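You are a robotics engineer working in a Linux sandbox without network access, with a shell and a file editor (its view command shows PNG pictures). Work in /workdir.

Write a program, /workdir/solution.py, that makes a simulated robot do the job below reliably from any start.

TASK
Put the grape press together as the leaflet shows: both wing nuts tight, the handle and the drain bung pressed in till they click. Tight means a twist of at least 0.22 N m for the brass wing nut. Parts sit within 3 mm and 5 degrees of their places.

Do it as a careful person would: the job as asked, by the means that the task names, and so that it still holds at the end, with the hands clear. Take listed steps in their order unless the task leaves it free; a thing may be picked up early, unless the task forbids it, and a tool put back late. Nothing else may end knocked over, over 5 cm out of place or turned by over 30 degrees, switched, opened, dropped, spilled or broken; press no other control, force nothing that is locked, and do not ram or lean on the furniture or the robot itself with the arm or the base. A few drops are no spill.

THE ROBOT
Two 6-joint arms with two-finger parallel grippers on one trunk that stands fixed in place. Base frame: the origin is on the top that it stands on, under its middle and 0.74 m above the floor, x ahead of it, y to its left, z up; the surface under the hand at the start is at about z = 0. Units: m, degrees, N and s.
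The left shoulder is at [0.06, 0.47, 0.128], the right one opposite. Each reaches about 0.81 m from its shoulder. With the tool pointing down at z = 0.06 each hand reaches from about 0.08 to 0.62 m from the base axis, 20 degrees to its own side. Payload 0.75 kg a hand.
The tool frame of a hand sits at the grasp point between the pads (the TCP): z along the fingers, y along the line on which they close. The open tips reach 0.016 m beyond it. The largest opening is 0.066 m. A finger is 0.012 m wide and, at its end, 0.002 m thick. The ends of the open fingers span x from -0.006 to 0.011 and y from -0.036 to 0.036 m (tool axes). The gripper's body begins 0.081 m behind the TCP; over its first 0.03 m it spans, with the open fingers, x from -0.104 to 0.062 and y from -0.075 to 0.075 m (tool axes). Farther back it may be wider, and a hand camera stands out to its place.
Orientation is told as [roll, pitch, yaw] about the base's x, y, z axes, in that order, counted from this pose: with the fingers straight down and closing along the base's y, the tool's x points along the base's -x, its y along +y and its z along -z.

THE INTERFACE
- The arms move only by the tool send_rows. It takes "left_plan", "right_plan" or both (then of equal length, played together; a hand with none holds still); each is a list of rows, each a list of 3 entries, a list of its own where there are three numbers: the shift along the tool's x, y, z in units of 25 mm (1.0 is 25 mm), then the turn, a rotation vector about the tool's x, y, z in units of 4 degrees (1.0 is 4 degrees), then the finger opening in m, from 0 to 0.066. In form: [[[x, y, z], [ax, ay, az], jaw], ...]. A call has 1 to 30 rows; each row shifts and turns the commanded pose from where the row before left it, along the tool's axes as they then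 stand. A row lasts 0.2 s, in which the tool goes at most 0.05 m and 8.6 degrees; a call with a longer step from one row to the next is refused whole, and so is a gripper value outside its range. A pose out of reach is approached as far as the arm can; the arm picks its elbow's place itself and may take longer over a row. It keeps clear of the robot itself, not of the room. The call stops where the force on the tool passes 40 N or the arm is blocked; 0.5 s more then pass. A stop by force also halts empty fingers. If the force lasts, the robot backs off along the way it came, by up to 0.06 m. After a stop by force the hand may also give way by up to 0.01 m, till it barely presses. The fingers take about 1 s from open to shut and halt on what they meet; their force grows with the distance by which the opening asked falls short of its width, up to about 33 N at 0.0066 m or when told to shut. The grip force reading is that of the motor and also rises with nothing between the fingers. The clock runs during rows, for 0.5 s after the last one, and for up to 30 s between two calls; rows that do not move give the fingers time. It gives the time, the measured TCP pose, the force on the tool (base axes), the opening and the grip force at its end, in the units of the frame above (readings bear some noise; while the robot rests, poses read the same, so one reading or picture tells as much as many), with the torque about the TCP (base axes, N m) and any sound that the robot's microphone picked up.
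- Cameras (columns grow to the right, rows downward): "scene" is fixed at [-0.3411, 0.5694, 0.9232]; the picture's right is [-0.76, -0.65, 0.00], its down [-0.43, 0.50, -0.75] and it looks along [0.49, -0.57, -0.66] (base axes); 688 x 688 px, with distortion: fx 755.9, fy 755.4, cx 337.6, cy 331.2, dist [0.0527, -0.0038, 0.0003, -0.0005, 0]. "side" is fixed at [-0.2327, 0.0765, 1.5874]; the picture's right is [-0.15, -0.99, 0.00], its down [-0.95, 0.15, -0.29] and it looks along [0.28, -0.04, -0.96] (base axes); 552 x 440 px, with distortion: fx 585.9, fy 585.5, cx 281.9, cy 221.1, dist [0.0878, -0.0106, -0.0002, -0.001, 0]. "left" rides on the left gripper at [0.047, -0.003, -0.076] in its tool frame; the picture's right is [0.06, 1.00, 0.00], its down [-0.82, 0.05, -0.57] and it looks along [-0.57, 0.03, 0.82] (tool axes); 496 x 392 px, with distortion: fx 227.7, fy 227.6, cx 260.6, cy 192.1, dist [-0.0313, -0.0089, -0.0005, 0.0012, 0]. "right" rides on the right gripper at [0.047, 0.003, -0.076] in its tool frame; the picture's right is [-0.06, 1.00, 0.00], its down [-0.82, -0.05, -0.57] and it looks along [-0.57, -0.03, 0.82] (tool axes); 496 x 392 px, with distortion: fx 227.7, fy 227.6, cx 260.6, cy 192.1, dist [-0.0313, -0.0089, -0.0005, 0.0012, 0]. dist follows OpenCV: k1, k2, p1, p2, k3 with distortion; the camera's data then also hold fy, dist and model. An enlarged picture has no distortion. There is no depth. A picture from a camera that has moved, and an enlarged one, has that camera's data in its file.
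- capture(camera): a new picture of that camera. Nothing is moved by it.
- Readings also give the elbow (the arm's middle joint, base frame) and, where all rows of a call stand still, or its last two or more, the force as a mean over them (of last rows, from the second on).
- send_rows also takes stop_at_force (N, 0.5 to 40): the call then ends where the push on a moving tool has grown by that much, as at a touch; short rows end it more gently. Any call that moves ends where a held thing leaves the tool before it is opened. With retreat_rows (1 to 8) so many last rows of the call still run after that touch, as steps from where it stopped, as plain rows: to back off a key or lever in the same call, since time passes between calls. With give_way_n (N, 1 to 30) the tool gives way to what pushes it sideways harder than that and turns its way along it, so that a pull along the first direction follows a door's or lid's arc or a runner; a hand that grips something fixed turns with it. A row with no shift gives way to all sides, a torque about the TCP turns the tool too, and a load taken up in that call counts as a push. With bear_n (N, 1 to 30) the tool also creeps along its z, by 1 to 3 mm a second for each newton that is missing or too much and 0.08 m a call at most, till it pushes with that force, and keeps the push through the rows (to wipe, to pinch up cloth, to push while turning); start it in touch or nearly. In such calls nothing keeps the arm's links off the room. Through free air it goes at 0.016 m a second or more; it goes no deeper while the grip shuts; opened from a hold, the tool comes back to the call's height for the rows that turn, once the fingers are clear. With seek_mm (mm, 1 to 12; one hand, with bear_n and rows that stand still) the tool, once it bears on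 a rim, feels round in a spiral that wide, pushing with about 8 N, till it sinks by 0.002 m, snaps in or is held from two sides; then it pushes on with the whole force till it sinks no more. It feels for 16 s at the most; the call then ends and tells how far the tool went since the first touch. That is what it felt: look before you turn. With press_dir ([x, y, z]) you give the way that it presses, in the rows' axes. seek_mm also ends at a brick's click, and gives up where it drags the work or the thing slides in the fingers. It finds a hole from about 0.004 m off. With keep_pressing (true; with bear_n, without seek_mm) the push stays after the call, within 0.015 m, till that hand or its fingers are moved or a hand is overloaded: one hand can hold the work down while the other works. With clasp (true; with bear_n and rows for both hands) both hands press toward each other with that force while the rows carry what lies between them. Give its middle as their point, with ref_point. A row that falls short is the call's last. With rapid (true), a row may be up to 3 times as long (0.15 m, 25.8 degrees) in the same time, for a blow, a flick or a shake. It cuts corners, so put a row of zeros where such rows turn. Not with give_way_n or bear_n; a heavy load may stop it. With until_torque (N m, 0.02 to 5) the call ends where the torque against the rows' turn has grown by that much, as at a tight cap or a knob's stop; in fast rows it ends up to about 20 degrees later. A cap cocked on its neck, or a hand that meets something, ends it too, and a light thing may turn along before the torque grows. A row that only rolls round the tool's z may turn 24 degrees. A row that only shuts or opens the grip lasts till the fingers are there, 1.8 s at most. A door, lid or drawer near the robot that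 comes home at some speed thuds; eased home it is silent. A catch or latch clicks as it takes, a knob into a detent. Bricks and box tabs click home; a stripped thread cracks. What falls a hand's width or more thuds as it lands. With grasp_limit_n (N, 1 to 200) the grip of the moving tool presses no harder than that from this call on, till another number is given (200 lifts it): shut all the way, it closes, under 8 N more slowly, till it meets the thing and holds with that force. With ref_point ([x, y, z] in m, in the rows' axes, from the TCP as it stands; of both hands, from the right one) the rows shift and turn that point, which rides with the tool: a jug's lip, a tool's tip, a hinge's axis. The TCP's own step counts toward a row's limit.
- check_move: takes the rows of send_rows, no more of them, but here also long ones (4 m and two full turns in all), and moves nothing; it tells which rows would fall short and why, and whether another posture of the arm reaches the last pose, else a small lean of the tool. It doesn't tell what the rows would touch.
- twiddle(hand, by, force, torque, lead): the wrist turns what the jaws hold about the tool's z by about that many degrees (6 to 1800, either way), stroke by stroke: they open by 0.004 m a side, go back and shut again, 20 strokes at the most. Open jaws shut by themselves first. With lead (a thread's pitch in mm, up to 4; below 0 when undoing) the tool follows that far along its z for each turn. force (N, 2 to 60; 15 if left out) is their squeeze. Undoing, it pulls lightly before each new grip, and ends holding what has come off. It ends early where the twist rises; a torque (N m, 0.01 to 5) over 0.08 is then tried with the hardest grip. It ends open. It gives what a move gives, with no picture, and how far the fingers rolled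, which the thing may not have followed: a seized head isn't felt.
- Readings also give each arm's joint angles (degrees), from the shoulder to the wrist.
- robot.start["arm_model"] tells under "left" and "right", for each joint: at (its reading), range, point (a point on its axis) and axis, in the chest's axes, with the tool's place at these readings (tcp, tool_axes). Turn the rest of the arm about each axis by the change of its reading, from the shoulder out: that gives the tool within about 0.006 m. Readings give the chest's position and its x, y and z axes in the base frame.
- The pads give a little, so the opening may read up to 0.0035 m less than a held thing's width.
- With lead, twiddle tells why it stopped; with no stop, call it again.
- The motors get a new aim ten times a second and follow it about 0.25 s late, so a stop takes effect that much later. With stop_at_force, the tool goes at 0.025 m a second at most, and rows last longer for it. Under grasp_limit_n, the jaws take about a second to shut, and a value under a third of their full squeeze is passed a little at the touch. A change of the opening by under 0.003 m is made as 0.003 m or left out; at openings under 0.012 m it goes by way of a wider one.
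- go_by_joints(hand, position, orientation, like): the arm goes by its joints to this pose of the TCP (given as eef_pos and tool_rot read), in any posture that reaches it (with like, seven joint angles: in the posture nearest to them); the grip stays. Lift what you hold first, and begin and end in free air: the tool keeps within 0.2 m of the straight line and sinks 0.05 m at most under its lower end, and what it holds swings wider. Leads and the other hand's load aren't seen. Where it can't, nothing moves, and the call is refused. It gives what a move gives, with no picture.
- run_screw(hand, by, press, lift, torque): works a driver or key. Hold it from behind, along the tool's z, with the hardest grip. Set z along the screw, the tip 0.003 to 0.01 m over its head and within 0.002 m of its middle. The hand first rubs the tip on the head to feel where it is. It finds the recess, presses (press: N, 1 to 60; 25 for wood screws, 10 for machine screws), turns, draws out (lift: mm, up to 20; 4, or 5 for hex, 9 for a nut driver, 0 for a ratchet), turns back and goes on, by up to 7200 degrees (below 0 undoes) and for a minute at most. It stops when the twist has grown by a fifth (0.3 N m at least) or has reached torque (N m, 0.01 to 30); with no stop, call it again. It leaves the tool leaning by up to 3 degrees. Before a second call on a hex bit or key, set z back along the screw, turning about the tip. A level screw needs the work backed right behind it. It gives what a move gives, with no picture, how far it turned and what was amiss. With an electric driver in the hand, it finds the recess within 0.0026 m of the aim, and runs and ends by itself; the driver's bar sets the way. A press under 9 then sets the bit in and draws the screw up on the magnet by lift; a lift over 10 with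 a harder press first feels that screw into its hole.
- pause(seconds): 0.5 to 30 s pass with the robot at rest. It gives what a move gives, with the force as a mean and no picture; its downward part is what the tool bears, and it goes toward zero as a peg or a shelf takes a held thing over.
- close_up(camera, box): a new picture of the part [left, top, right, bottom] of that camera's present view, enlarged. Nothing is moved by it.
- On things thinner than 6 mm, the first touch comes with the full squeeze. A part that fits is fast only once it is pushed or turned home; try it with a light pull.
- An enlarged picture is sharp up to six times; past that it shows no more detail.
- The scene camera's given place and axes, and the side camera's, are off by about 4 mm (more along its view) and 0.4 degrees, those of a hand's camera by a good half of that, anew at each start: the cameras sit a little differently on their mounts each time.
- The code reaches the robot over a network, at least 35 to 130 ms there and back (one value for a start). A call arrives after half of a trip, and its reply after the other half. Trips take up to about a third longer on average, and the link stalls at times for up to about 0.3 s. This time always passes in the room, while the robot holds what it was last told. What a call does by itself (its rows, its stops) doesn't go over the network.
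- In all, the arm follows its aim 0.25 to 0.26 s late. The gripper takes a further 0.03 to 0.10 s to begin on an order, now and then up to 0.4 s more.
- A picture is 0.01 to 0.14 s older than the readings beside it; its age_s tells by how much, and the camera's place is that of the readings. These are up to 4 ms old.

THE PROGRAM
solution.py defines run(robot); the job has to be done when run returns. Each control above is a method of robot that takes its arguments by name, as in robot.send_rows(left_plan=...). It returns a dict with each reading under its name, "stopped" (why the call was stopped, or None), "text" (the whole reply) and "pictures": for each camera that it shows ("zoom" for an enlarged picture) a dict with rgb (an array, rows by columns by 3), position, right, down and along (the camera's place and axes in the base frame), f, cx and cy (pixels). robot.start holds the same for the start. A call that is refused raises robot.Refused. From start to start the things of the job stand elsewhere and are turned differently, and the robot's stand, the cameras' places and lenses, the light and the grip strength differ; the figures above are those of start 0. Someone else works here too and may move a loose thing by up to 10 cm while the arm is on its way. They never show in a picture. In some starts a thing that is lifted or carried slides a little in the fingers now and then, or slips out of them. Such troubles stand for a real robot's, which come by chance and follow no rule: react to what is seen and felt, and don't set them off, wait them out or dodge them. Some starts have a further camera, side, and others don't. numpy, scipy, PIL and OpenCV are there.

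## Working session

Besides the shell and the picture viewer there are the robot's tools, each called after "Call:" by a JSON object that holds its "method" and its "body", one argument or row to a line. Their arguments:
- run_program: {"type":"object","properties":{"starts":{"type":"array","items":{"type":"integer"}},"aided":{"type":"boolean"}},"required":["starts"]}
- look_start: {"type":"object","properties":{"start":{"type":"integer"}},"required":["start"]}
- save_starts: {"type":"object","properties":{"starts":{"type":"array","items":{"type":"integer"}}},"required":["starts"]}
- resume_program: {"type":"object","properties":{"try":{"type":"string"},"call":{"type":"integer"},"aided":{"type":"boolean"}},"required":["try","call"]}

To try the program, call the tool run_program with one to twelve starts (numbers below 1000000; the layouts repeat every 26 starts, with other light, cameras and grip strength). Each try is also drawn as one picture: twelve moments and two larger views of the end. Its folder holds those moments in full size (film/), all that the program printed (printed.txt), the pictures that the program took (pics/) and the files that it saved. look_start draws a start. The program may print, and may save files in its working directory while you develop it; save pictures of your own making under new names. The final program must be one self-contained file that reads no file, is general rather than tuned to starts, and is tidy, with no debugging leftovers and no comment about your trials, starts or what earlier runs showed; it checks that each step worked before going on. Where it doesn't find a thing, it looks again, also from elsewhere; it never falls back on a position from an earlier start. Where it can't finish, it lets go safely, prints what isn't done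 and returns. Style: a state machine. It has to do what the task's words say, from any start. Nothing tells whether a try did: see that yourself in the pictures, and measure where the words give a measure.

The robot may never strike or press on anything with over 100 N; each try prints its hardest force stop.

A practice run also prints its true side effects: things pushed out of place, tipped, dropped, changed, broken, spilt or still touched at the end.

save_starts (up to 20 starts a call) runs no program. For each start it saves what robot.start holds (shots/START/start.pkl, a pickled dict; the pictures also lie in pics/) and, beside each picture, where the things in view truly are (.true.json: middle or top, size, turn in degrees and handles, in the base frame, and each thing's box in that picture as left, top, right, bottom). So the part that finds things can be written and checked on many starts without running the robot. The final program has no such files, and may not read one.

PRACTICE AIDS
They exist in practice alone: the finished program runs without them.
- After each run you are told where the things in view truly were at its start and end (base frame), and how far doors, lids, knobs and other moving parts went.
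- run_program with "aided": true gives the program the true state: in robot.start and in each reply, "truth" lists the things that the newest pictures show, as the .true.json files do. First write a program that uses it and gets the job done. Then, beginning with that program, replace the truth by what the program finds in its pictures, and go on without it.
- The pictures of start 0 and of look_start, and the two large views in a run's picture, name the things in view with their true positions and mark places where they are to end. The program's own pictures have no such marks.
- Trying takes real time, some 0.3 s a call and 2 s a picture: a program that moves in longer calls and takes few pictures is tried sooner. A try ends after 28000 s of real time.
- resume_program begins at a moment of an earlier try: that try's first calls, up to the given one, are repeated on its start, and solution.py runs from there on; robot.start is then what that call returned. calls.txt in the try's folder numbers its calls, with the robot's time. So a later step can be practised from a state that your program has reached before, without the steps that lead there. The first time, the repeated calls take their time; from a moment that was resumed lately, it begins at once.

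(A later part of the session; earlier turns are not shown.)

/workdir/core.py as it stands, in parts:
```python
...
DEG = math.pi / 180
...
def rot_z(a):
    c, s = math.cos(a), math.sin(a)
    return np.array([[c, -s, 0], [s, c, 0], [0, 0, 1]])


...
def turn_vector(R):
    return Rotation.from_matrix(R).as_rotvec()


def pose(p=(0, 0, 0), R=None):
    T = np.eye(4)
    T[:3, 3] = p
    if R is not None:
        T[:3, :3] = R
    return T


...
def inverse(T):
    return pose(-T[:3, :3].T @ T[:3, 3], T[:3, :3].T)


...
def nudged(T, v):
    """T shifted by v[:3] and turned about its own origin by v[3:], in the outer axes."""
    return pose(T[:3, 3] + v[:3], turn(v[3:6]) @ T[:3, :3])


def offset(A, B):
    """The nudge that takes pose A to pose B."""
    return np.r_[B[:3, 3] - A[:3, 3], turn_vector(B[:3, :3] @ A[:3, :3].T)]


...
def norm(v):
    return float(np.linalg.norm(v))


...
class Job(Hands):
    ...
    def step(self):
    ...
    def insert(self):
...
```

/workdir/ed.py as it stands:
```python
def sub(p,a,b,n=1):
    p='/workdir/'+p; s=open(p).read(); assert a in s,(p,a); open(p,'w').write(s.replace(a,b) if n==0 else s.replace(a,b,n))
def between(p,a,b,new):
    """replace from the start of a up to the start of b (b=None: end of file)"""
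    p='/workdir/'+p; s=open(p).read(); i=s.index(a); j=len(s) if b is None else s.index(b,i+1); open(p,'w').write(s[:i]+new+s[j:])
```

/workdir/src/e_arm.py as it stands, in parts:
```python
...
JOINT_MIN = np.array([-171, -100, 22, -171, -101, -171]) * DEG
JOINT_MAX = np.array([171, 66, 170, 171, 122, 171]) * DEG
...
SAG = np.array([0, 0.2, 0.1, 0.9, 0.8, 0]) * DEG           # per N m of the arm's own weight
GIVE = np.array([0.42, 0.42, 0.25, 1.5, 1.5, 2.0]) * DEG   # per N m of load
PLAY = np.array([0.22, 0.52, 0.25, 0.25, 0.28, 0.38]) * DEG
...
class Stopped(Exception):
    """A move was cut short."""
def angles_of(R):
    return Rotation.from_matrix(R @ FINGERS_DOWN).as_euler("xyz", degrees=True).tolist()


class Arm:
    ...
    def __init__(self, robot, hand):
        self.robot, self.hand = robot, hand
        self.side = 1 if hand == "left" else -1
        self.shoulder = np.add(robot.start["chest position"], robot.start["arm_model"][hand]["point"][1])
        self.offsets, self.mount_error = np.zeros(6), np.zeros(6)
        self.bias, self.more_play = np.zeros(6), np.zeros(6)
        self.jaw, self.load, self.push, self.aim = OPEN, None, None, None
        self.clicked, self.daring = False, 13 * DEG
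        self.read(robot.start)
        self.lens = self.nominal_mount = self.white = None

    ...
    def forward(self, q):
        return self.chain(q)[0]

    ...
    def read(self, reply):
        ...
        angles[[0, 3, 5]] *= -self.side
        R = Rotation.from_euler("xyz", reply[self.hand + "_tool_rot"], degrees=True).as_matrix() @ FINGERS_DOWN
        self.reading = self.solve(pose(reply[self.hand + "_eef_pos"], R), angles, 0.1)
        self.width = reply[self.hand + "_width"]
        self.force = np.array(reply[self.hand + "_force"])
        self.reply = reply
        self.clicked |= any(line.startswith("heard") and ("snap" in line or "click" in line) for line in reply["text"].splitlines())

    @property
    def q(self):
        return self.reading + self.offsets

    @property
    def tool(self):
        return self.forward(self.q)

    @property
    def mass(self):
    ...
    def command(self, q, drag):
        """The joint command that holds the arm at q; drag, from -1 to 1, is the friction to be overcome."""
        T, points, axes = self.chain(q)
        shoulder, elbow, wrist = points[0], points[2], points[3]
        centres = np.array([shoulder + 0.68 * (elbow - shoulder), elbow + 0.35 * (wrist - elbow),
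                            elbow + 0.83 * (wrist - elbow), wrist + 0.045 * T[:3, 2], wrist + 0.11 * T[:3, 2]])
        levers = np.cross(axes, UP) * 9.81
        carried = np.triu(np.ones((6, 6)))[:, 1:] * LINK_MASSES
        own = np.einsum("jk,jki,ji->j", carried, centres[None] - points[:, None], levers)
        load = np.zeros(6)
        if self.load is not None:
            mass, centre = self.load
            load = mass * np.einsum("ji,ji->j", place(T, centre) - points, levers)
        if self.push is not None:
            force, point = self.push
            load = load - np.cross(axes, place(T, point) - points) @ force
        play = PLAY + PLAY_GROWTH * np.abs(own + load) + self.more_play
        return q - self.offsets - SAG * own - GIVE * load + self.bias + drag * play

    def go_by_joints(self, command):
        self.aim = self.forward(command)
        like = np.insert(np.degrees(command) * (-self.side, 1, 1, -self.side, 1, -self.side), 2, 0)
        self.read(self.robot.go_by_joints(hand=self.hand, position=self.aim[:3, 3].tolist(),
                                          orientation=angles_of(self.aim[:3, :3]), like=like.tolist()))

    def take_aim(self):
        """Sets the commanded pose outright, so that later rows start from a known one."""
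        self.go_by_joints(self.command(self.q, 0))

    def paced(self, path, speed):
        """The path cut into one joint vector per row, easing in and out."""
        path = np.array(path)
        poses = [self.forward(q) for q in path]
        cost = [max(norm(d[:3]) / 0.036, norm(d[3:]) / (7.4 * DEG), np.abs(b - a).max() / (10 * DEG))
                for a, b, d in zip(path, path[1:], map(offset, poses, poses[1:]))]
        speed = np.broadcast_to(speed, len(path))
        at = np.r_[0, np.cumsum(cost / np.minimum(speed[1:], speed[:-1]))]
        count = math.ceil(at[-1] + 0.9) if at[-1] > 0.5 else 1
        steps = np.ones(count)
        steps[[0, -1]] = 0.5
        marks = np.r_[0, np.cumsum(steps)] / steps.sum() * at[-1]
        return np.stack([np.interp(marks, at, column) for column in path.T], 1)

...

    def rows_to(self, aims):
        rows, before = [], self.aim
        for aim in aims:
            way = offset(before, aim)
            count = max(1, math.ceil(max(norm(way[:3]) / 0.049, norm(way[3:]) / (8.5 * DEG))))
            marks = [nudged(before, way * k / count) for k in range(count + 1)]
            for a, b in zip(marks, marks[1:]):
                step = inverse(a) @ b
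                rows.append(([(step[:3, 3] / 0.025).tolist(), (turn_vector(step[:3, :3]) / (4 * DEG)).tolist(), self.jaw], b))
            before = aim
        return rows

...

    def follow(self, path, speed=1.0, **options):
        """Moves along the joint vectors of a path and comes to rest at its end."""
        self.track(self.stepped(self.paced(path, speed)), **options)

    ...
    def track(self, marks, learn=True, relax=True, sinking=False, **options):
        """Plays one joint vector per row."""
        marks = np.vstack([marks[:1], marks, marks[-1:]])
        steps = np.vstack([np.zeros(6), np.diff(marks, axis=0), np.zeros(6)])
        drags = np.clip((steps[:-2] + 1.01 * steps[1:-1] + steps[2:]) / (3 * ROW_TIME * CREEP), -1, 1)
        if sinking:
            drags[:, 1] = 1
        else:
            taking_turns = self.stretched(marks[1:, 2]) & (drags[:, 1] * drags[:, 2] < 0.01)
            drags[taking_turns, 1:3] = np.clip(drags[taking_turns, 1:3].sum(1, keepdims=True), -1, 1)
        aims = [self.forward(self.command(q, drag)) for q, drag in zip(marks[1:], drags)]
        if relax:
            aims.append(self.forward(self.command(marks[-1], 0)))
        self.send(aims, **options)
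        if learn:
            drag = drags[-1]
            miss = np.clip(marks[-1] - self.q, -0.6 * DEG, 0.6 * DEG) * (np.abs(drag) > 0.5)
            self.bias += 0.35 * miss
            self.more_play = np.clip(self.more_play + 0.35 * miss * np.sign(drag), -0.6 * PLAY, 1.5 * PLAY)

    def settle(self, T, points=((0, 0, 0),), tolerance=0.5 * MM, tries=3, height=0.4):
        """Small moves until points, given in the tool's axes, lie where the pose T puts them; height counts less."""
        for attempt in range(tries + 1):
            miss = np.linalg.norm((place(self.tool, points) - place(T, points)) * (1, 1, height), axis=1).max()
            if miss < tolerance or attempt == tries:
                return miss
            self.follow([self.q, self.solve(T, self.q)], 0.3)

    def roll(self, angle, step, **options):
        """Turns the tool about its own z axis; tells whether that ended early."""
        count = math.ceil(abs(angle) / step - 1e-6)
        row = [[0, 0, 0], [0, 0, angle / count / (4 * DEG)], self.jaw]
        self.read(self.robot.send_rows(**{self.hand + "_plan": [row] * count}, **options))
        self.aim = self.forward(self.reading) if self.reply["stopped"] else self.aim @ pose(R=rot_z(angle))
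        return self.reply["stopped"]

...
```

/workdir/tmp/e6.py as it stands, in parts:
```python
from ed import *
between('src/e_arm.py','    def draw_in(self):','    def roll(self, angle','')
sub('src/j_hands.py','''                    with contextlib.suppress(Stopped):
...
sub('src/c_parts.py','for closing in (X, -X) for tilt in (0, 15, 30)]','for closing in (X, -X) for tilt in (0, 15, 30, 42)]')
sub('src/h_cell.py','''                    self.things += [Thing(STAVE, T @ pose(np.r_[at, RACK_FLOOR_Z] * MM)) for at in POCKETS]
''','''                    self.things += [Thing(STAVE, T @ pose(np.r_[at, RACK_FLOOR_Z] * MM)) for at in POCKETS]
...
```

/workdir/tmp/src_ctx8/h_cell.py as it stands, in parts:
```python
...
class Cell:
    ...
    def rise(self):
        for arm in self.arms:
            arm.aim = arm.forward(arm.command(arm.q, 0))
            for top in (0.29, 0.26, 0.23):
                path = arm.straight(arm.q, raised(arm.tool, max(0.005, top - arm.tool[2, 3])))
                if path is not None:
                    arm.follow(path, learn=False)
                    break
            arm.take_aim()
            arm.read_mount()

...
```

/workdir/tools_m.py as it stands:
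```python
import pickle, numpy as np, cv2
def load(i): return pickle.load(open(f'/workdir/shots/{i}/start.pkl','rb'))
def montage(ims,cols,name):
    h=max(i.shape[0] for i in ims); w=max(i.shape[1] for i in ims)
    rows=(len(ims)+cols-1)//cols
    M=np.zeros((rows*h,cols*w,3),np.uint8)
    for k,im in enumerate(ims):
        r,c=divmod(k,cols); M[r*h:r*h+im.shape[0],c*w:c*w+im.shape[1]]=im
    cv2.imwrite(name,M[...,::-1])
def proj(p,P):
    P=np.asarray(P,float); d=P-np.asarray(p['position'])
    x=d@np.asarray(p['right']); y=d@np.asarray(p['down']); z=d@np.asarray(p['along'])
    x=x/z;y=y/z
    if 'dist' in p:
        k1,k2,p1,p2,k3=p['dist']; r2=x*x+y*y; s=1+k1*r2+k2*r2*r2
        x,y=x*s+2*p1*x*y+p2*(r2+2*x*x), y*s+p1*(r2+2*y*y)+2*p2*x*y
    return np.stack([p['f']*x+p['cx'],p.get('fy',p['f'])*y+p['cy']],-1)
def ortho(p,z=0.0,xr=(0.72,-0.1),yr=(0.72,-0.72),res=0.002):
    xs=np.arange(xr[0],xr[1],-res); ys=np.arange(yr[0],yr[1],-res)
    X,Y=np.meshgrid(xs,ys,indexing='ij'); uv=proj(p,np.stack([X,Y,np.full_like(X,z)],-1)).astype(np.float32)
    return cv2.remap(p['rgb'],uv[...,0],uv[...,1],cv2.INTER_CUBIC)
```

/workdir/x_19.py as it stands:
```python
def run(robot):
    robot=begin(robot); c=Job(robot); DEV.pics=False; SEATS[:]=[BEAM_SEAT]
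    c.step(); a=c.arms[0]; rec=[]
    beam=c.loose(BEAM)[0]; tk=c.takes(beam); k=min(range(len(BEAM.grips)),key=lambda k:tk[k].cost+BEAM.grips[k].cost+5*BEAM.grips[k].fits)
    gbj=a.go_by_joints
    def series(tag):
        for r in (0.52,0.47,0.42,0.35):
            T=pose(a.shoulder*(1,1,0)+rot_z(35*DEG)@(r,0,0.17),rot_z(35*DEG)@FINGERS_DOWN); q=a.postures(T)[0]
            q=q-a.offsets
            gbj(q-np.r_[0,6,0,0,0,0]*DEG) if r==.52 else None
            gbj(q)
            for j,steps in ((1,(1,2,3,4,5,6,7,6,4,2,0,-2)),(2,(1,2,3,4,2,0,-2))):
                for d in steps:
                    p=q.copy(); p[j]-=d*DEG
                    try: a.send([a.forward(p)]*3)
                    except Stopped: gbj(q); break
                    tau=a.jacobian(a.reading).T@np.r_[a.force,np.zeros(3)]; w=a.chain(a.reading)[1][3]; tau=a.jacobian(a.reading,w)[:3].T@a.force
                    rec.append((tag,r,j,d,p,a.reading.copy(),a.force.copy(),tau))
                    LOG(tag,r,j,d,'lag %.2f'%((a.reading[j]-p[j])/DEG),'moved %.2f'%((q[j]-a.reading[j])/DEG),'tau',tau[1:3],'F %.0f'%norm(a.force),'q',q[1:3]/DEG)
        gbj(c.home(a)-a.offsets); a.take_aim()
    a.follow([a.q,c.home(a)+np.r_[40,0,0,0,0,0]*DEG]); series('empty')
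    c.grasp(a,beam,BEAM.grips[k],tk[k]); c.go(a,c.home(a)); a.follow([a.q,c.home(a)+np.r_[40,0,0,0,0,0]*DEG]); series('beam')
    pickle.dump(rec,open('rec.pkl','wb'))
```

```bash
cd /workdir; python3 - <<'E'
from ed import *
between('src/e_arm.py','    def go_by_joints(self, command):','    def paced(','''    def go_by_joints(self, command):
        like = np.insert(np.degrees(command) * (-self.side, 1, 1, -self.side, 1, -self.side), 2, 0)
        aim = self.forward(command)
        self.read(self.robot.go_by_joints(hand=self.hand, position=aim[:3, 3].tolist(),
                                          orientation=angles_of(aim[:3, :3]), like=like.tolist()))
        self.aim, self.adrift = aim, bool(self.reply["stopped"])

    def take_aim(self):
        """Sets the commanded pose outright, so that later rows start from a known one."""
        self.aim, self.adrift = self.forward(self.reading), True
        with contextlib.suppress(self.robot.Refused):
            self.go_by_joints(self.command(self.q, 0))

''')
between('src/e_arm.py','    def rows_to(self, aims):','    def follow(','''    def play(self, rows, aim, **options):
        """Sends rows that end at the pose `aim`, and tells why they were stopped, if they were.

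        A stop or a pose out of reach shifts the commanded pose, so that is then set anew.
        """
        self.read(self.robot.send_rows(**{self.hand + "_plan": rows}, **options))
        self.aim, stopped = aim, self.reply["stopped"]
        if stopped or "out of reach" in self.reply["text"]:
            self.take_aim()
            return stopped or "out of reach"
        return None

    def send(self, aims, **options):
        if self.adrift:
            self.take_aim()
        marks = [self.aim]
        for aim in aims:
            before, way = marks[-1], offset(marks[-1], aim)
            count = max(1, math.ceil(max(norm(way[:3]) / 0.049, norm(way[3:]) / (8.5 * DEG))))
            marks += [nudged(before, way * (k + 1) / count) for k in range(count)]
        steps = [inverse(a) @ b for a, b in zip(marks, marks[1:])]
        rows = [[(step[:3, 3] / 0.025).tolist(), (turn_vector(step[:3, :3]) / (4 * DEG)).tolist(), self.jaw] for step in steps]
        for first in range(0, len(rows), 30):
            stopped = self.play(rows[first:first + 30], marks[min(first + 30, len(rows))], **options)
            if stopped:
                raise Stopped(stopped)

''')
between('src/e_arm.py','        self.read(self.robot.send_rows(**{self.hand + "_plan": [row] * count}','    @property\n    def twist','''        return self.play([row] * count, self.aim @ pose(R=rot_z(angle)), **options)

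''')
sub('src/e_arm.py','self.clicked, self.daring = False, 13 * DEG','self.clicked, self.adrift, self.daring = False, True, 13 * DEG')
sub('src/e_arm.py','        return q - self.offsets - SAG * own - GIVE * load + self.bias + drag * play','        command = q - self.offsets - SAG * own - GIVE * load + self.bias + drag * play\n        return np.clip(command, JOINT_MIN - 2 * DEG, JOINT_MAX + 2 * DEG)')
between('src/e_arm.py','        if learn:\n','    def settle','''        miss = marks[-1] - self.q
        if learn and np.abs(miss).max() < 1.5 * DEG:
            miss = np.clip(miss, -0.6 * DEG, 0.6 * DEG) * (np.abs(drags[-1]) > 0.5)
            self.bias = np.clip(self.bias + 0.35 * miss, -0.7 * DEG, 0.7 * DEG)
            self.more_play = np.clip(self.more_play + 0.35 * miss * np.sign(drags[-1]), -0.6 * PLAY, PLAY)

''')
sub('src/h_cell.py','''            arm.aim = arm.forward(arm.command(arm.q, 0))
''','')
sub('src/h_cell.py','''            arm.take_aim()
''','')
sub('x_19.py',"for r in (0.52,0.47,0.42,0.35):","for r in (0.35,0.42,0.47,0.50,0.52):")
sub('x_19.py',"; series('empty')","")
sub('x_19.py',"            gbj(q-np.r_[0,6,0,0,0,0]*DEG) if r==.52 else None\n","")
E
python3 build.py x_19.py
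```

```text
(no output)
```

Call:
{"method": "run_program", "body": {
  "starts": [2]
}}

```text
start 2: the program ran to its end; ended at 301 s after 183 calls; force stops 1, the hardest at 46 N; side effects: gp beam is still touched; picture: runs/042_start2/film.png
truly, at the start (base frame, m): oak stave middle [0.171, 0.124, 0.066], turned -59.0 degrees; oak stave middle [0.216, 0.151, 0.066], turned -59.0 degrees; oak stave middle [0.194, 0.084, 0.066], turned -59.0 degrees; oak stave middle [0.239, 0.111, 0.066], turned -59.0 degrees; oak stave middle [0.218, 0.045, 0.066], turned -59.0 degrees; oak stave middle [0.263, 0.072, 0.066], turned -59.0 degrees; oak stave middle [0.221, -0.333, 0.066], turned -90.0 degrees; oak stave middle [0.273, -0.334, 0.066], turned -90.0 degrees; oak stave middle [0.221, -0.379, 0.066], turned -90.0 degrees; oak stave middle [0.273, -0.38, 0.066], turned -90.0 degrees; oak stave middle [0.221, -0.425, 0.066], turned -90.0 degrees; oak stave middle [0.273, -0.426, 0.066], turned -90.0 degrees; black eared hoop middle [0.397, 0.106, 0.008], turned -90.0 degrees; tinned top hoop middle [0.402, -0.251, 0.01], turned 6.0 degrees; press follower middle [0.396, -0.452, 0.042], turned 98.0 degrees; red press beam middle [0.529, 0.338, 0.044], turned -65.0 degrees
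truly, at the end (base frame, m): oak stave middle [0.171, 0.124, 0.066], turned -59.0 degrees; oak stave middle [0.216, 0.151, 0.066], turned -59.0 degrees; oak stave middle [0.194, 0.084, 0.066], turned -59.0 degrees; oak stave middle [0.239, 0.111, 0.066], turned -59.0 degrees; oak stave middle [0.218, 0.045, 0.066], turned -59.0 degrees; oak stave middle [0.263, 0.072, 0.066], turned -59.0 degrees; oak stave middle [0.221, -0.333, 0.066], turned -90.0 degrees; oak stave middle [0.273, -0.334, 0.066], turned -90.0 degrees; oak stave middle [0.221, -0.379, 0.066], turned -90.0 degrees; oak stave middle [0.273, -0.38, 0.066], turned -90.0 degrees; oak stave middle [0.221, -0.425, 0.066], turned -90.0 degrees; oak stave middle [0.273, -0.426, 0.066], turned -90.0 degrees; black eared hoop middle [0.397, 0.106, 0.008], turned -90.0 degrees; tinned top hoop middle [0.402, -0.251, 0.01], turned 6.0 degrees; press follower middle [0.396, -0.452, 0.042], turned 98.0 degrees; red press beam middle [0.484, 0.72, 0.114], turned 32.0 degrees
```

```bash
cd /workdir; ./lg 042_start2 250 | grep -E " beam |!!|\?\?" | cut -d' ' -f3- | sed -e 's/  */ /g' | cut -c1-100 | awk '($3==1 && ($4==2||$4==4||$4==5||$4==7||$4==0||$4==-2)) || ($3==2 && ($4==4||$4==-2)) || /!!|\?\?/'
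```

```text
beam 0.35 1 2 lag 2.35 moved -0.35 tau [4.13 1.06] F 11 q [ -0.73 102.36]
beam 0.35 1 4 lag 2.72 moved 1.28 tau [5.75 1.46] F 15 q [ -0.73 102.36]
beam 0.35 1 5 lag 2.63 moved 2.37 tau [5.08 0.67] F 15 q [ -0.73 102.36]
beam 0.35 1 7 lag 2.57 moved 4.43 tau [5.23 1.68] F 13 q [ -0.73 102.36]
beam 0.35 1 4 lag 0.43 moved 3.57 tau [-0.32 0.94] F 5 q [ -0.73 102.36]
beam 0.35 1 2 lag 0.14 moved 1.86 tau [-0.48 -0.41] F 2 q [ -0.73 102.36]
beam 0.35 1 0 lag 0.33 moved -0.33 tau [0.24 1.65] F 7 q [ -0.73 102.36]
beam 0.35 1 -2 lag 0.45 moved -2.45 tau [0.33 1.83] F 8 q [ -0.73 102.36]
beam 0.35 2 4 lag 1.12 moved 2.88 tau [4.62 3.24] F 12 q [ -0.73 102.36]
beam 0.35 2 -2 lag 0.18 moved -2.18 tau [ 3.94 -0.15] F 13 q [ -0.73 102.36]
beam 0.42 1 2 lag 2.65 moved -0.65 tau [5.64 2.64] F 12 q [12.36 85.32]
beam 0.42 1 4 lag 2.85 moved 1.15 tau [6.67 0.79] F 19 q [12.36 85.32]
beam 0.42 1 5 lag 2.80 moved 2.20 tau [ 6.01 -0.13] F 21 q [12.36 85.32]
beam 0.42 1 7 lag 3.04 moved 3.96 tau [6.14 1.51] F 15 q [12.36 85.32]
beam 0.42 1 4 lag 0.42 moved 3.58 tau [0.16 0.83] F 4 q [12.36 85.32]
beam 0.42 1 2 lag 0.41 moved 1.59 tau [-0.16 0.49] F 3 q [12.36 85.32]
beam 0.42 1 0 lag 0.50 moved -0.50 tau [0.33 1.96] F 10 q [12.36 85.32]
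beam 0.42 1 -2 lag 0.49 moved -2.49 tau [-0.17 1.76] F 10 q [12.36 85.32]
beam 0.42 2 4 lag 1.73 moved 2.27 tau [5.25 3.66] F 12 q [12.36 85.32]
beam 0.42 2 -2 lag 0.65 moved -2.65 tau [ 4.6 -0.38] F 17 q [12.36 85.32]
beam 0.47 1 2 lag 2.95 moved -0.95 tau [6.31 2.36] F 13 q [22.58 70.08]
beam 0.47 1 4 lag 3.55 moved 0.45 tau [6.77 2.54] F 14 q [22.58 70.08]
beam 0.47 1 5 lag 3.28 moved 1.72 tau [6.43 0.27] F 23 q [22.58 70.08]
beam 0.47 1 7 lag 3.18 moved 3.82 tau [6.7 0.46] F 23 q [22.58 70.08]
beam 0.47 1 4 lag 0.48 moved 3.52 tau [-0.08 1.16] F 8 q [22.58 70.08]
beam 0.47 1 2 lag 0.40 moved 1.60 tau [-0.17 -0.06] F 1 q [22.58 70.08]
beam 0.47 1 0 lag 0.49 moved -0.49 tau [-0.36 0.23] F 3 q [22.58 70.08]
beam 0.47 1 -2 lag 0.51 moved -2.51 tau [-0.05 0.59] F 4 q [22.58 70.08]
beam 0.47 2 4 lag 1.20 moved 2.80 tau [4.5 3.76] F 14 q [22.58 70.08]
beam 0.47 2 -2 lag 0.24 moved -2.24 tau [4.42 0.08] F 16 q [22.58 70.08]
beam 0.50 1 2 lag 2.87 moved -0.87 tau [5.5 2.47] F 10 q [29.64 58.66]
beam 0.50 1 4 lag 3.39 moved 0.61 tau [7.49 0.55] F 29 q [29.64 58.66]
beam 0.50 1 5 lag 3.70 moved 1.30 tau [7.64 2.28] F 18 q [29.64 58.66]
beam 0.50 1 7 lag 3.23 moved 3.77 tau [7.03 0.21] F 29 q [29.64 58.66]
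beam 0.50 1 4 lag 0.81 moved 3.19 tau [-0.06 3.3 ] F 27 q [29.64 58.66]
beam 0.50 1 2 lag 0.68 moved 1.32 tau [0.01 2.48] F 20 q [29.64 58.66]
beam 0.50 1 0 lag 0.85 moved -0.85 tau [0.94 1.5 ] F 9 q [29.64 58.66]
beam 0.50 1 -2 lag 0.96 moved -2.96 tau [0.35 2.07] F 15 q [29.64 58.66]
beam 0.50 2 4 lag 0.71 moved 3.29 tau [4.95 3.7 ] F 14 q [29.64 58.66]
beam 0.50 2 -2 lag 0.46 moved -2.46 tau [ 5.22 -0.06] F 23 q [29.64 58.66]
beam 0.52 1 2 lag 3.02 moved -1.02 tau [5.83 1.97] F 14 q [35.19 49.19]
beam 0.52 1 4 lag 4.08 moved -0.08 tau [8.17 4.14] F 14 q [35.19 49.19]
beam 0.52 1 5 lag 3.81 moved 1.19 tau [7.49 1.81] F 23 q [35.19 49.19]
beam 0.52 1 7 lag 4.13 moved 2.87 tau [8.58 4.14] F 15 q [35.19 49.19]
beam 0.52 1 4 lag 1.08 moved 2.92 tau [ 1.18 -0.26] F 9 q [35.19 49.19]
beam 0.52 1 2 lag 0.32 moved 1.68 tau [-0.27 -0.29] F 2 q [35.19 49.19]
beam 0.52 1 0 lag 0.56 moved -0.56 tau [-0.26 1.45] F 16 q [35.19 49.19]
beam 0.52 1 -2 lag 0.85 moved -2.85 tau [-0.05 2.27] F 23 q [35.19 49.19]
beam 0.52 2 4 lag 0.06 moved 3.94 tau [3.75 3.59] F 21 q [35.19 49.19]
beam 0.52 2 -2 lag 0.37 moved -2.37 tau [5.28 0.38] F 23 q [35.19 49.19]
!! go_by_joints stopped (left hand): F 46 N ; cmd=meas [] [55.7, 87.8] 
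```

```bash
cd /workdir; ./lg 036_start34 150 | awk '/== eared hoop/{f=1} f{print; n++} n>34{exit}'; echo; ./lg 036_start35 150 | grep -B12 -A8 -m1 SETBACK
```

```text
365 666 == eared hoop left grip 3 4.34 [0.41 0.11 0.  ] [ 0.3  -0.1   0.12]
368 674 refit eared hoop [2.4 -1.3 1.0|-0.2 -0.3 -0.2] 0.68 700
370 678 at [-1.5 1.6 0.3|0.1 0.2 -0.2] q [ -56.51   18.28  119.41   64.34   42.97 -115.7 ]
373 682 shut [-0.3 0.4 -0.4|0.3 0.0 0.0] 42.10 32.80
376 688 hold eared hoop [-1.6 -0.4 -1.3|0.4 -0.1 -0.4] 0.67 427 w 42.10
378 690 base [0.3 0.2 0.2|-0.0 0.0 -0.0] 0.35 29
381 694 over [-0.7 0.4 67.1|0.2 0.1 -0.1]
382 696 gate [-0.6 0.3 -3.9|0.3 0.0 -0.3]
383 696 hold eared hoop [0.0 -0.0 0.1|-0.1 -0.0 -0.0] 0.67 429 w 42.10
384 698 above 36 [0.0 0.2 36.1|0.5 -0.0 -0.1]
385 700 gate [-0.7 -0.3 -5.2|0.2 -0.1 -0.4]
386 700 hold eared hoop [0.3 -0.1 -0.4|0.2 0.1 0.1] 0.61 411 w 42.10
387 702 above 5 [-0.6 0.6 7.1|0.4 0.1 -0.2]
388 704 gate [-0.3 0.7 -4.3|0.4 -0.1 -0.3]
389 704 hold eared hoop [-0.2 0.0 0.2|-0.1 -0.1 -0.1] 0.60 386 w 42.10
393 709 refit eared hoop [3.9 -0.3 5.1|3.8 -0.3 0.3] 0.35 274
393 709 seated [3.9 -0.3 5.1|3.8 -0.3 0.3] high 12.37 False
393 709 SETBACK press eared hoop no way to press the eared hoop []
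397 713 snap recover left [ 0.24 -0.01  0.21] w 59.20
397 713 share [('r', 0, 99)]
397 713 SETBACK choose eared hoop no way to fit the eared hoop []
401 721 snap recover left [ 0.21 -0.01  0.24] w 66.00
401 721 share [('r', 0, 99)]
401 721 SETBACK choose eared hoop no way to fit the eared hoop []
404 727 snap recover left [ 0.21 -0.01  0.24] w 66.00
404 727 share [('r', 0, 99)]
404 727 SETBACK choose eared hoop no way to fit the eared hoop []
407 732 snap recover left [ 0.21 -0.01  0.24] w 66.00
407 732 share [('r', 0, 99)]
407 732 SETBACK choose eared hoop no way to fit the eared hoop []
410 738 snap recover left [ 0.21 -0.01  0.24] w 66.00
410 738 share [('r', 0, 99)]
410 738 SETBACK choose eared hoop no way to fit the eared hoop []
413 744 snap recover left [ 0.21 -0.01  0.24] w 66.00
413 744 share [('r', 0, 99)]

372 680 hold stave [-1.7 1.1 1.5|-0.4 -0.3 0.0] 0.59 443 w 10.90
374 683 base [0.3 0.4 -0.5|-0.0 0.0 0.0] 0.59 177
377 687 over [0.4 0.2 21.5|0.0 -0.0 -0.3]
378 689 gate [-1.1 0.4 -4.7|0.2 0.2 -0.0]
379 691 down [-0.1 2.2 -0.1|0.5 0.0 -0.1]
383 695 refit stave [0.9 -1.6 0.2|-0.2 -0.2 -0.0] 0.62 307
383 695 seated [0.9 -1.6 0.2|-0.2 -0.2 -0.0] high 0.26 False
383 695 share [('r', 4, np.float64(5.3))]
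383 695 == stave 12 right grip 4 5.33 [ 0.29 -0.18  0.01] [0.35 0.09 0.01]
385 700 refit stave [-1.8 -0.6 0.1|-0.0 0.8 -0.2] 0.50 399
386 702 at [-0.6 0.3 -1.4|-0.0 0.1 0.3] q [ 62.58  -2.54 116.58 -23.79  55.4   69.77]
390 708 shut [-0.1 1.1 1.2|0.1 -0.1 0.1] 10.90 32.60
391 710 SETBACK insert stave 12 no free path ['route']
394 711 snap held right [ 0.29 -0.18  0.15] w 10.90
396 714 hold stave [-2.7 0.1 1.6|-0.0 -0.9 -0.3] 0.57 444 w 10.90
398 719 hold stave [-0.4 0.2 0.7|-0.2 -0.1 -0.1] 0.56 440 w 10.90
400 723 down 3.69
403 727 share [('r', 4, np.float64(5.4))]
403 727 == stave 12 right grip 4 5.41 [ 0.34 -0.36  0.  ] [0.35 0.09 0.01]
405 728 refit stave [1.4 0.3 -1.1|0.2 -0.3 0.2] 0.57 457
406 731 at [0.1 -0.1 0.1|-0.0 -0.1 -0.1] q [ 34.52   1.4  113.62 -20.12  79.34 130.84]
```

```bash
cd /workdir; ./lg 036_start43 150 | grep -B14 -A4 -m1 "SETBACK screw"; echo; ./lg 036_start32 150 | grep -E "SETBACK|!!|==" | sed -n '16,50p' | cut -c1-130
```

```text
477 886 share [('l', 0, np.float64(4.1)), ('r', 0, np.float64(0.2))]
477 886 == left wing nut left grip 2 4.10 [ 0.19 -0.08 -0.  ] [0.29 0.09 0.18]
481 902 refit wing nut [-0.4 2.3 -0.8|-0.7 -0.1 -0.8] 0.60 491
482 906 at [-0.1 1.1 -2.0|0.2 0.2 -0.0] q [-78.12  50.76  49.87   3.26  80.91  59.82]
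486 912 shut [-0.5 0.0 -0.7|-0.1 0.1 -0.1] 39.40 33.00
490 923 hold wing nut [-2.2 0.2 1.5|0.5 0.6 -0.1] 0.59 503 w 39.40
492 925 base [0.8 -0.5 -1.8|0.2 -0.5 0.1] 0.60 321
495 929 over [0.8 -0.4 12.7|-0.2 -0.1 -0.3]
496 931 gate [0.1 -0.1 -4.4|-0.0 0.1 0.2]
497 931 hold wing nut [0.7 -0.0 -0.1|0.1 2.8 0.0] 0.57 519 w 39.40
503 941 refit wing nut [-0.0 0.1 -0.9|-0.1 -0.5 -5.0] 0.35 652
503 941 nut [-1.5 -0.8 6.9|-0.1 -0.5 -0.0]
506 949 rolled 179 twist 0.05 [-4.6  7.5 -8.5] w 16.80 q3 73.07
509 952 refit wing nut [-0.5 0.2 -0.6|-0.3 -0.3 -1.3] 0.26 676
509 952 SETBACK screw left wing nut the wing nut is not where it was ['refit']
513 956 snap recover left [0.29 0.09 0.25] w 61.80
527 978 search wing nut 0.00 None near [0.29 0.09 0.19]
555 1019 search wing nut 0.00 None near [0.29 0.09 0.19]
555 1019 SETBACK search left wing nut the wing nut is not to be found []

419 805 == top hoop right grip 0 1.62 [ 0.41 -0.37 -0.  ] [ 0.3  -0.16  0.12]
440 841 == follower right grip 2 0.31 [ 0.11 -0.68 -0.  ] [ 0.3  -0.16  0.03]
462 883 == relay beam left grip 4 0.72 [0.21 0.24 0.01] [ 0.16 -0.06  0.  ]
477 914 == beam right grip 8 0.22 [ 0.16 -0.06  0.  ] [ 0.3  -0.16  0.12]
498 951 == relay wing nut right grip 4 2.12 [ 0.36 -0.24 -0.  ] [ 0.37 -0.33  0.  ]
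515 981 == left wing nut right grip 0 0.19 [ 0.37 -0.33  0.  ] [ 0.3  -0.06  0.18]
521 994 SETBACK take left wing nut the fingers missed the wing nut ['grasp']
525 997 == left wing nut right grip 0 1.72 [ 0.37 -0.33 -0.  ] [ 0.3  -0.06  0.18]
631 1185 !! send_rows stopped in row 3 (right hand): the torque grew by the amount asked; the commanded pose is now the measured o
636 1190 == right wing nut right grip 0 0.15 [ 0.3  -0.49 -0.  ] [ 0.3  -0.25  0.18]
643 1204 SETBACK take right wing nut the hand does not get to the wing nut ['grasp']
647 1208 == right wing nut right grip 2 1.73 [ 0.3  -0.49 -0.  ] [ 0.3  -0.25  0.18]
846 1638 SETBACK insert right wing nut the right wing nut does not go in []
855 1652 !! send_rows stopped in row 7 (right hand): the force on the tool passed its limit at 52 N (the readings are from after t
855 1652 SETBACK put_down right wing nut stopped in row 7 (right hand): the force on the tool passed  ['bring', 'line', 'follow']
864 1662 !! send_rows stopped in row 6 (right hand): the force on the tool passed its limit at 43 N (the readings are from after t
864 1662 SETBACK put_down right wing nut stopped in row 6 (right hand): the force on the tool passed  ['bring', 'line', 'follow']
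872 1670 !! send_rows stopped in row 6 (right hand): the force on the tool passed its limit at 44 N (the readings are from after t
872 1670 SETBACK put_down right wing nut stopped in row 6 (right hand): the force on the tool passed  ['bring', 'line', 'follow']
881 1679 !! send_rows stopped in row 6 (right hand): the force on the tool passed its limit at 41 N (the readings are from after t
881 1679 SETBACK put_down right wing nut stopped in row 6 (right hand): the force on the tool passed  ['bring', 'line', 'follow']
890 1688 !! send_rows stopped in row 6 (right hand): the force on the tool passed its limit at 52 N (the readings are from after t
890 1688 SETBACK put_down right wing nut stopped in row 6 (right hand): the force on the tool passed  ['bring', 'line', 'follow']
899 1698 !! send_rows stopped in row 6 (right hand): the force on the tool passed its limit at 49 N (the readings are from after t
899 1698 SETBACK put_down right wing nut stopped in row 6 (right hand): the force on the tool passed  ['bring', 'line', 'follow']
908 1707 !! send_rows stopped in row 5 (right hand): the force on the tool passed its limit at 55 N (the readings are from after t
908 1707 SETBACK put_down right wing nut stopped in row 5 (right hand): the force on the tool passed  ['bring', 'line', 'follow']
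917 1716 !! send_rows stopped in row 5 (right hand): the force on the tool passed its limit at 54 N (the readings are from after t
917 1716 SETBACK put_down right wing nut stopped in row 5 (right hand): the force on the tool passed  ['bring', 'line', 'follow']
926 1725 !! send_rows stopped in row 5 (right hand): the force on the tool passed its limit at 50 N (the readings are from after t
926 1725 SETBACK put_down right wing nut stopped in row 5 (right hand): the force on the tool passed  ['bring', 'line', 'follow']
935 1735 !! send_rows stopped in row 5 (right hand): the force on the tool passed its limit at 54 N (the readings are from after t
935 1735 SETBACK put_down right wing nut stopped in row 5 (right hand): the force on the tool passed  ['bring', 'line', 'follow']
943 1743 !! send_rows stopped in row 6 (right hand): the force on the tool passed its limit at 43 N (the readings are from after t
943 1743 SETBACK put_down right wing nut stopped in row 6 (right hand): the force on the tool passed  ['bring', 'line', 'follow']
```

```bash
cd /workdir; ls runs/036_start43/v | awk -F_ '$1>=490 && $1<=513' | grep jpg | tr '\n' ' '; cat mv.py; ./py mv.py 036_start43 3 420 0490 0497 0503 0509 0513; cp tmp/a.png tmp/a1.png; ./py mv.py 036_start34 3 420 0386 0389 0393 0397
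```

```text
0490_hold_wing_nut.jpg 0492_base.jpg 0497_hold_wing_nut.jpg 0503_refit_wing_nut.jpg 0509_refit_wing_nut.jpg 0513_snap_recover0.jpg 0513_snap_recover1.jpg import sys,glob,cv2,numpy as np
from tools_m import montage
# mv.py run cols size pattern...
run=sys.argv[1]; cols=int(sys.argv[2]); size=int(sys.argv[3]); fs=[]
for p in sys.argv[4:]: fs+=sorted(glob.glob(f'/workdir/runs/{run}/v/{p}*.jpg'))
ims=[]
for f in fs:
    im=cv2.imread(f)[...,::-1]; k=size/im.shape[1]; im=cv2.resize(im,None,fx=k,fy=k,interpolation=cv2.INTER_AREA if k<1 else cv2.INTER_CUBIC).copy()
    cv2.putText(im,f.split('/')[-3][:3]+'.'+f.split('/')[-3][9:]+' '+f.split('/')[-1][:-4],(3,12),0,.42,(0,0,255),1); ims.append(im)
montage(ims,cols,'/workdir/tmp/a.png'); print(len(ims))
6
5
```

View /workdir/tmp/a1.png

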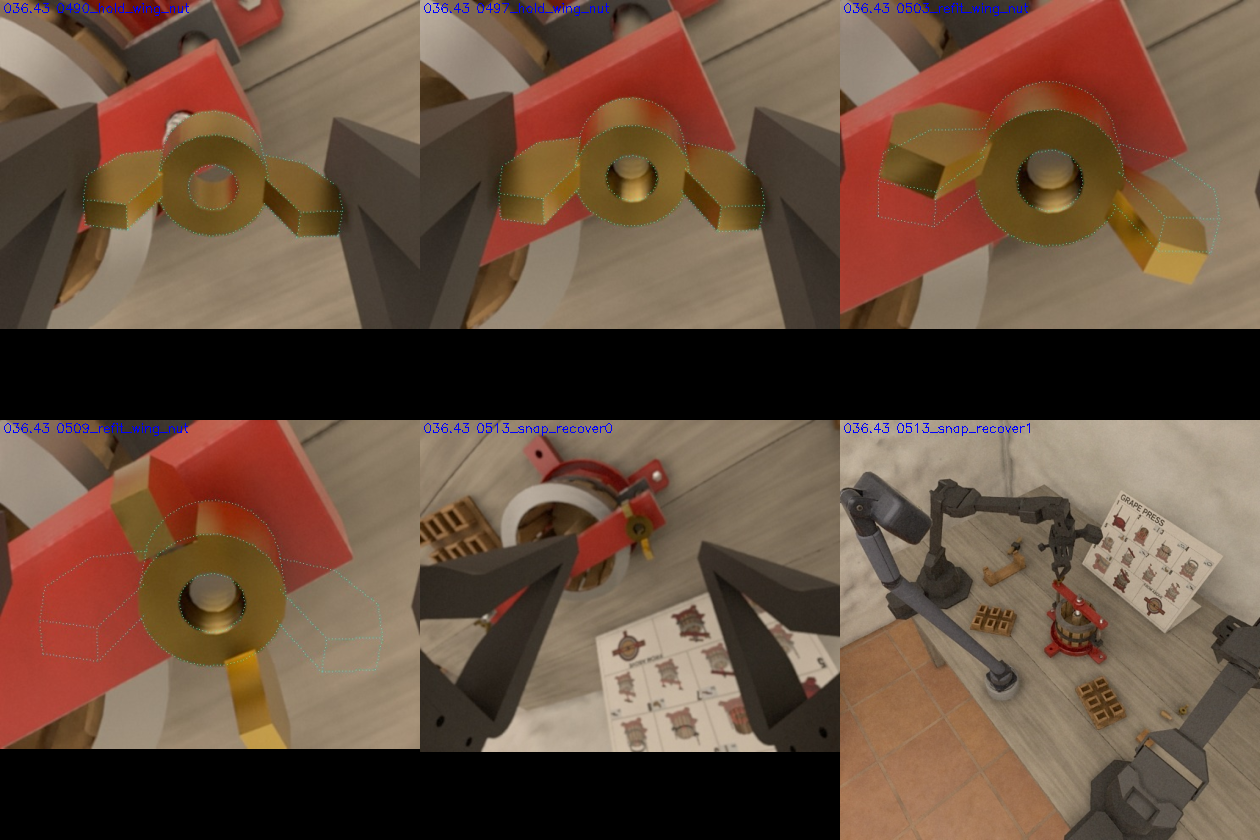

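View /workdir/tmp/a.png

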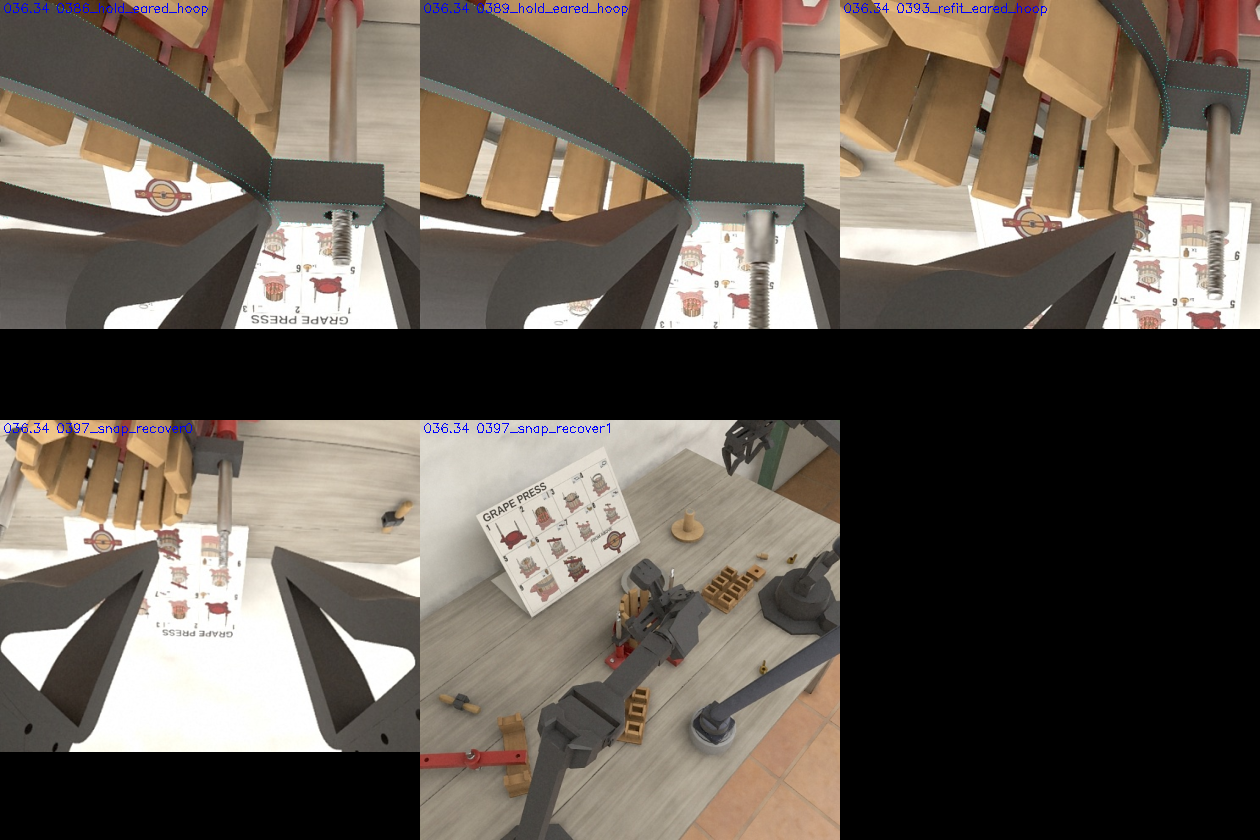

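```bash
cd /workdir; ./lg 036_start27 120 | awk '/== left wing nut/{f=1} f{print} /SETBACK/{if(f)exit}' | grep -v "refit" | cut -c1-100; ./lg 036_start32 130 | awk '$1>=498 && $1<=530' | cut -c1-120; for r in 27 29 32 34 43; do ./lg 036_start$r 200 | grep -E "seated" | awk '{printf "%s ", $(NF-1)}'; echo; done
```

```text
435 814 == left wing nut left grip 0 0.08 [0.1  0.06 0.  ] [0.3  0.09 0.18]
441 831 at [-0.3 1.3 -1.7|0.2 0.0 0.1] q [-85.2   21.26 103.07   0.89  56.13 -86.26]
445 837 shut [-0.6 0.4 -0.5|0.2 0.2 0.1] 38.40 32.60
448 842 hold wing nut [-0.2 -1.4 -1.9|5.2 -0.3 -0.3] 0.67 521 w 38.40
450 844 base [0.7 -0.4 -1.4|0.2 -0.3 0.1] 0.70 343
453 849 over [0.5 -0.2 9.9|-0.1 -0.0 -0.1]
454 851 gate [1.0 -0.0 -0.2|-0.2 -0.3 -0.0]
455 851 hold wing nut [-1.6 -1.6 -1.1|4.7 -1.6 -1.8] 0.46 465 w 36.10
455 851 hold wing nut [-1.5 -1.8 -1.7|5.3 -2.1 -2.0] 0.49 469 w 36.10
456 858 sway [4.4 0.6 -7.0|0.9 0.1 0.1]
457 858 hold wing nut [-0.1 -1.1 0.6|3.9 5.5 -2.2] 0.47 471 w 35.30
457 858 hold wing nut [1.8 -1.6 -2.2|5.9 7.9 -1.4] 0.52 488 w 35.30
463 869 nut [2.0 -4.8 3.6|1.0 -0.5 0.0]
467 879 rolled 179 twist 0.11 [-5.9  6.   4.5] w 37.40 q3 71.33
470 883 nut [-0.7 -0.2 6.7|-0.4 -0.1 0.0]
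473 890 rolled 180 twist 0.04 [ 4.3 -5.7  1.2] w 39.50 q3 72.01
476 894 nut [-0.6 0.1 6.0|-0.3 -0.5 -0.0]
479 901 rolled 179 twist 0.08 [-1.9  0.3 -3.7] w 39.10 q3 72.25
482 904 nut [-0.7 0.0 5.3|-0.3 -0.4 -0.0]
486 914 rolled 180 twist 0.07 [ 4.4 -6.8 -0.9] w 38.00 q3 72.42
489 918 nut [-0.7 0.1 4.8|-0.3 -0.5 -0.0]
493 927 rolled 179 twist 0.05 [ 3.1 -5.4  1. ] w 39.50 q3 72.48
496 930 nut [-0.5 0.1 4.2|-0.3 -0.5 -0.0]
496 930 SETBACK screw left wing nut the left wing nut does not get tight []
498 951 refit beam [0.9 0.6 -1.7|0.6 -0.4 0.2] 0.67 647
498 951 seated [0.9 0.6 -1.7|0.6 -0.4 0.2] high -0.46 False
498 951 share [('r', 0, 99), ('r', 0, np.float64(0.1))]
498 951 == relay wing nut right grip 4 2.12 [ 0.36 -0.24 -0.  ] [ 0.37 -0.33  0.  ]
500 958 refit wing nut [-0.1 -0.4 -0.1|0.4 0.7 -0.3] 0.50 536
502 962 at [-0.3 2.1 -0.1|0.2 0.2 0.6] q [  24.09   25.06  101.5    27.1    73.3  -134.87]
506 968 shut [1.0 0.3 0.9|0.2 -0.2 0.2] 39.50 33.10
508 970 hold wing nut [-1.0 0.0 0.4|-0.6 -0.1 0.2] 0.58 539 w 39.50
510 973 hold wing nut [-0.4 -0.0 0.5|0.1 -0.8 -0.0] 0.77 543 w 39.50
512 977 down 3.46
515 981 share [('r', 0, np.float64(0.2)), ('r', 0, np.float64(0.1))]
515 981 == left wing nut right grip 0 0.19 [ 0.37 -0.33  0.  ] [ 0.3  -0.06  0.18]
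518 988 refit wing nut [0.7 0.4 -0.5|0.2 -0.4 -0.1] 0.70 511
519 991 at [1.4 1.3 0.5|0.3 -0.3 0.1] q [ 24.3    9.95 120.23   0.26  48.95  69.14]
521 994 shut [-0.1 0.5 -0.3|0.3 -0.1 0.0] 35.50 32.60
521 994 SETBACK take left wing nut the fingers missed the wing nut ['grasp']
525 997 snap recover right [ 0.37 -0.33  0.06] w 43.50
525 997 share [('r', 0, np.float64(1.7)), ('r', 0, np.float64(0.1))]
525 997 == left wing nut right grip 0 1.72 [ 0.37 -0.33 -0.  ] [ 0.3  -0.06  0.18]
527 999 refit wing nut [-3.3 -3.4 -0.1|0.1 -0.1 0.3] 0.71 503
529 1003 at [1.3 0.5 -0.6|-0.0 -0.2 -0.2] q [ 24.01   9.41 121.3   -0.05  48.53  69.03]
-0.80 -0.61 0.28 0.33 0.25 -0.75 -0.85 0.82 0.44 0.76 -0.33 0.66 0.38 -0.16 0.48 -1.89 -0.65 -1.52 
0.01 -0.09 -0.17 0.14 0.47 0.19 0.61 0.62 0.48 -0.40 0.45 0.82 -0.02 -0.34 0.57 -0.50 0.84 0.10 
-0.18 0.48 -1.29 -0.81 0.07 0.25 0.52 -0.16 -0.19 0.27 -0.14 0.12 0.44 -0.60 0.35 -0.46 
-0.73 0.06 -0.29 -0.51 0.22 0.54 0.07 0.63 0.05 -0.04 -0.20 0.22 12.37 -0.73 0.39 -1.42 0.19 -0.12 
-1.42 -0.77 -0.13 -0.46 -0.06 -0.66 -1.19 0.07 -0.40 0.51 -0.70 -0.36 -0.08 1.94 0.09 -3.06 -1.18 -2.08 
```

```bash
cd /workdir; cat tmp/p3.py; for r in 27 29 32 34 35 43; do ./lg 036_start$r 200 | awk '/ == /{ if(name!="") printf "%s:%d/%d ",name,n,$2-t; name=$4 ($4=="relay"?$5:""); n=0; t=$2} / over /{n++} END{print ""}' | sed 's/stave://g' | cut -c1-330; done
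```

```text
from dev import *
import core,time
for s in [int(a) for a in sys.argv[1:]] or LAY:
    c=found_cell(s); t=time.time(); out=[]
    while c.open_seats() and len(out)<30:
        t0=time.time()
        try: c.choose()
        except Setback as e:
            out.append('FAIL '+str(e)); th=c.plan.thing; th.seat=c.seat; th.T=c.base.T@c.seat.T; c.finished.append(c.seat); continue
        p=c.plan; p.thing.T=p.rest if p.rest is not None else raised(p.leave.T,-c.seat.slide); p.thing.seat=c.seat if p.rest is None else None
        if p.rest is not None: out.append('[relay %s %s%d %.1f (%.2f,%.2f) %.0fs]'%(p.thing.kind.name,p.arm.hand[0],p.thing.kind.grips.index(p.grip),p.cost,*p.leave.T[:2,3],time.time()-t0))
        else:
            c.finished.append(c.seat)
            if c.seat.kind is not STAVE or p.cost>3.5: out.append('%s %s%d %.1f'%(c.seat.name[:4],p.arm.hand[0],p.thing.kind.grips.index(p.grip),p.cost))
    print(s,'%.0fs'%(time.time()-t),' | '.join(out),flush=True)
1/40 1/29 1/34 1/41 1/42 1/31 1/31 1/34 1/37 1/38 1/37 1/36 eared:1/52 top:1/37 follower:1/38 relaybeam:0/34 beam:1/49 relaywing:0/42 left:1/218 right:1/187 relayhandle:0/22 relayhandle:0/33 handle:2/104 bung:0/23 bung:0/15 
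relaybeam:0/43 1/38 1/32 1/33 1/38 2/52 2/44 2/59 1/41 1/32 3/67 1/31 1/40 eared:1/63 top:1/43 follower:1/42 beam:1/39 left:1/222 right:0/17 right:1/185 relayhandle:0/50 handle:0/26 handle:1/61 bung:0/19 
1/46 1/33 1/41 1/43 1/34 1/31 1/32 1/33 2/57 2/56 relay0/31 1/42 relay0/31 1/44 eared:2/98 top:1/36 follower:1/42 relaybeam:0/31 beam:1/37 relaywing:0/30 left:0/16 left:1/193 right:0/18 
1/49 1/32 1/38 1/41 1/32 1/35 2/67 1/39 5/85 1/36 1/38 1/33 eared:1/112 top:1/46 follower:1/40 relaybeam:0/33 beam:1/39 left:0/18 left:0/14 left:0/32 left:0/12 left:0/16 left:0/12 left:0/23 left:0/61 right:0/38 right:0/38 right:0/39 right:0/38 right:0/68 right:0/37 right:0/68 relayhandle:0/26 relayhandle:0/24 relayhandle:0/68 ha
relaybeam:0/34 1/40 1/32 3/57 4/83 1/34 2/63 2/57 1/38 1/31 2/51 1/33 0/32 0/22 0/25 0/23 0/23 0/26 0/22 0/26 0/22 0/26 0/23 0/22 
1/43 1/31 1/32 1/37 1/44 1/34 1/32 1/36 1/38 1/33 3/59 1/38 eared:1/56 top:1/40 follower:0/28 follower:1/38 beam:3/136 left:1/265 right:1/211 relayhandle:0/32 handle:1/63 
```

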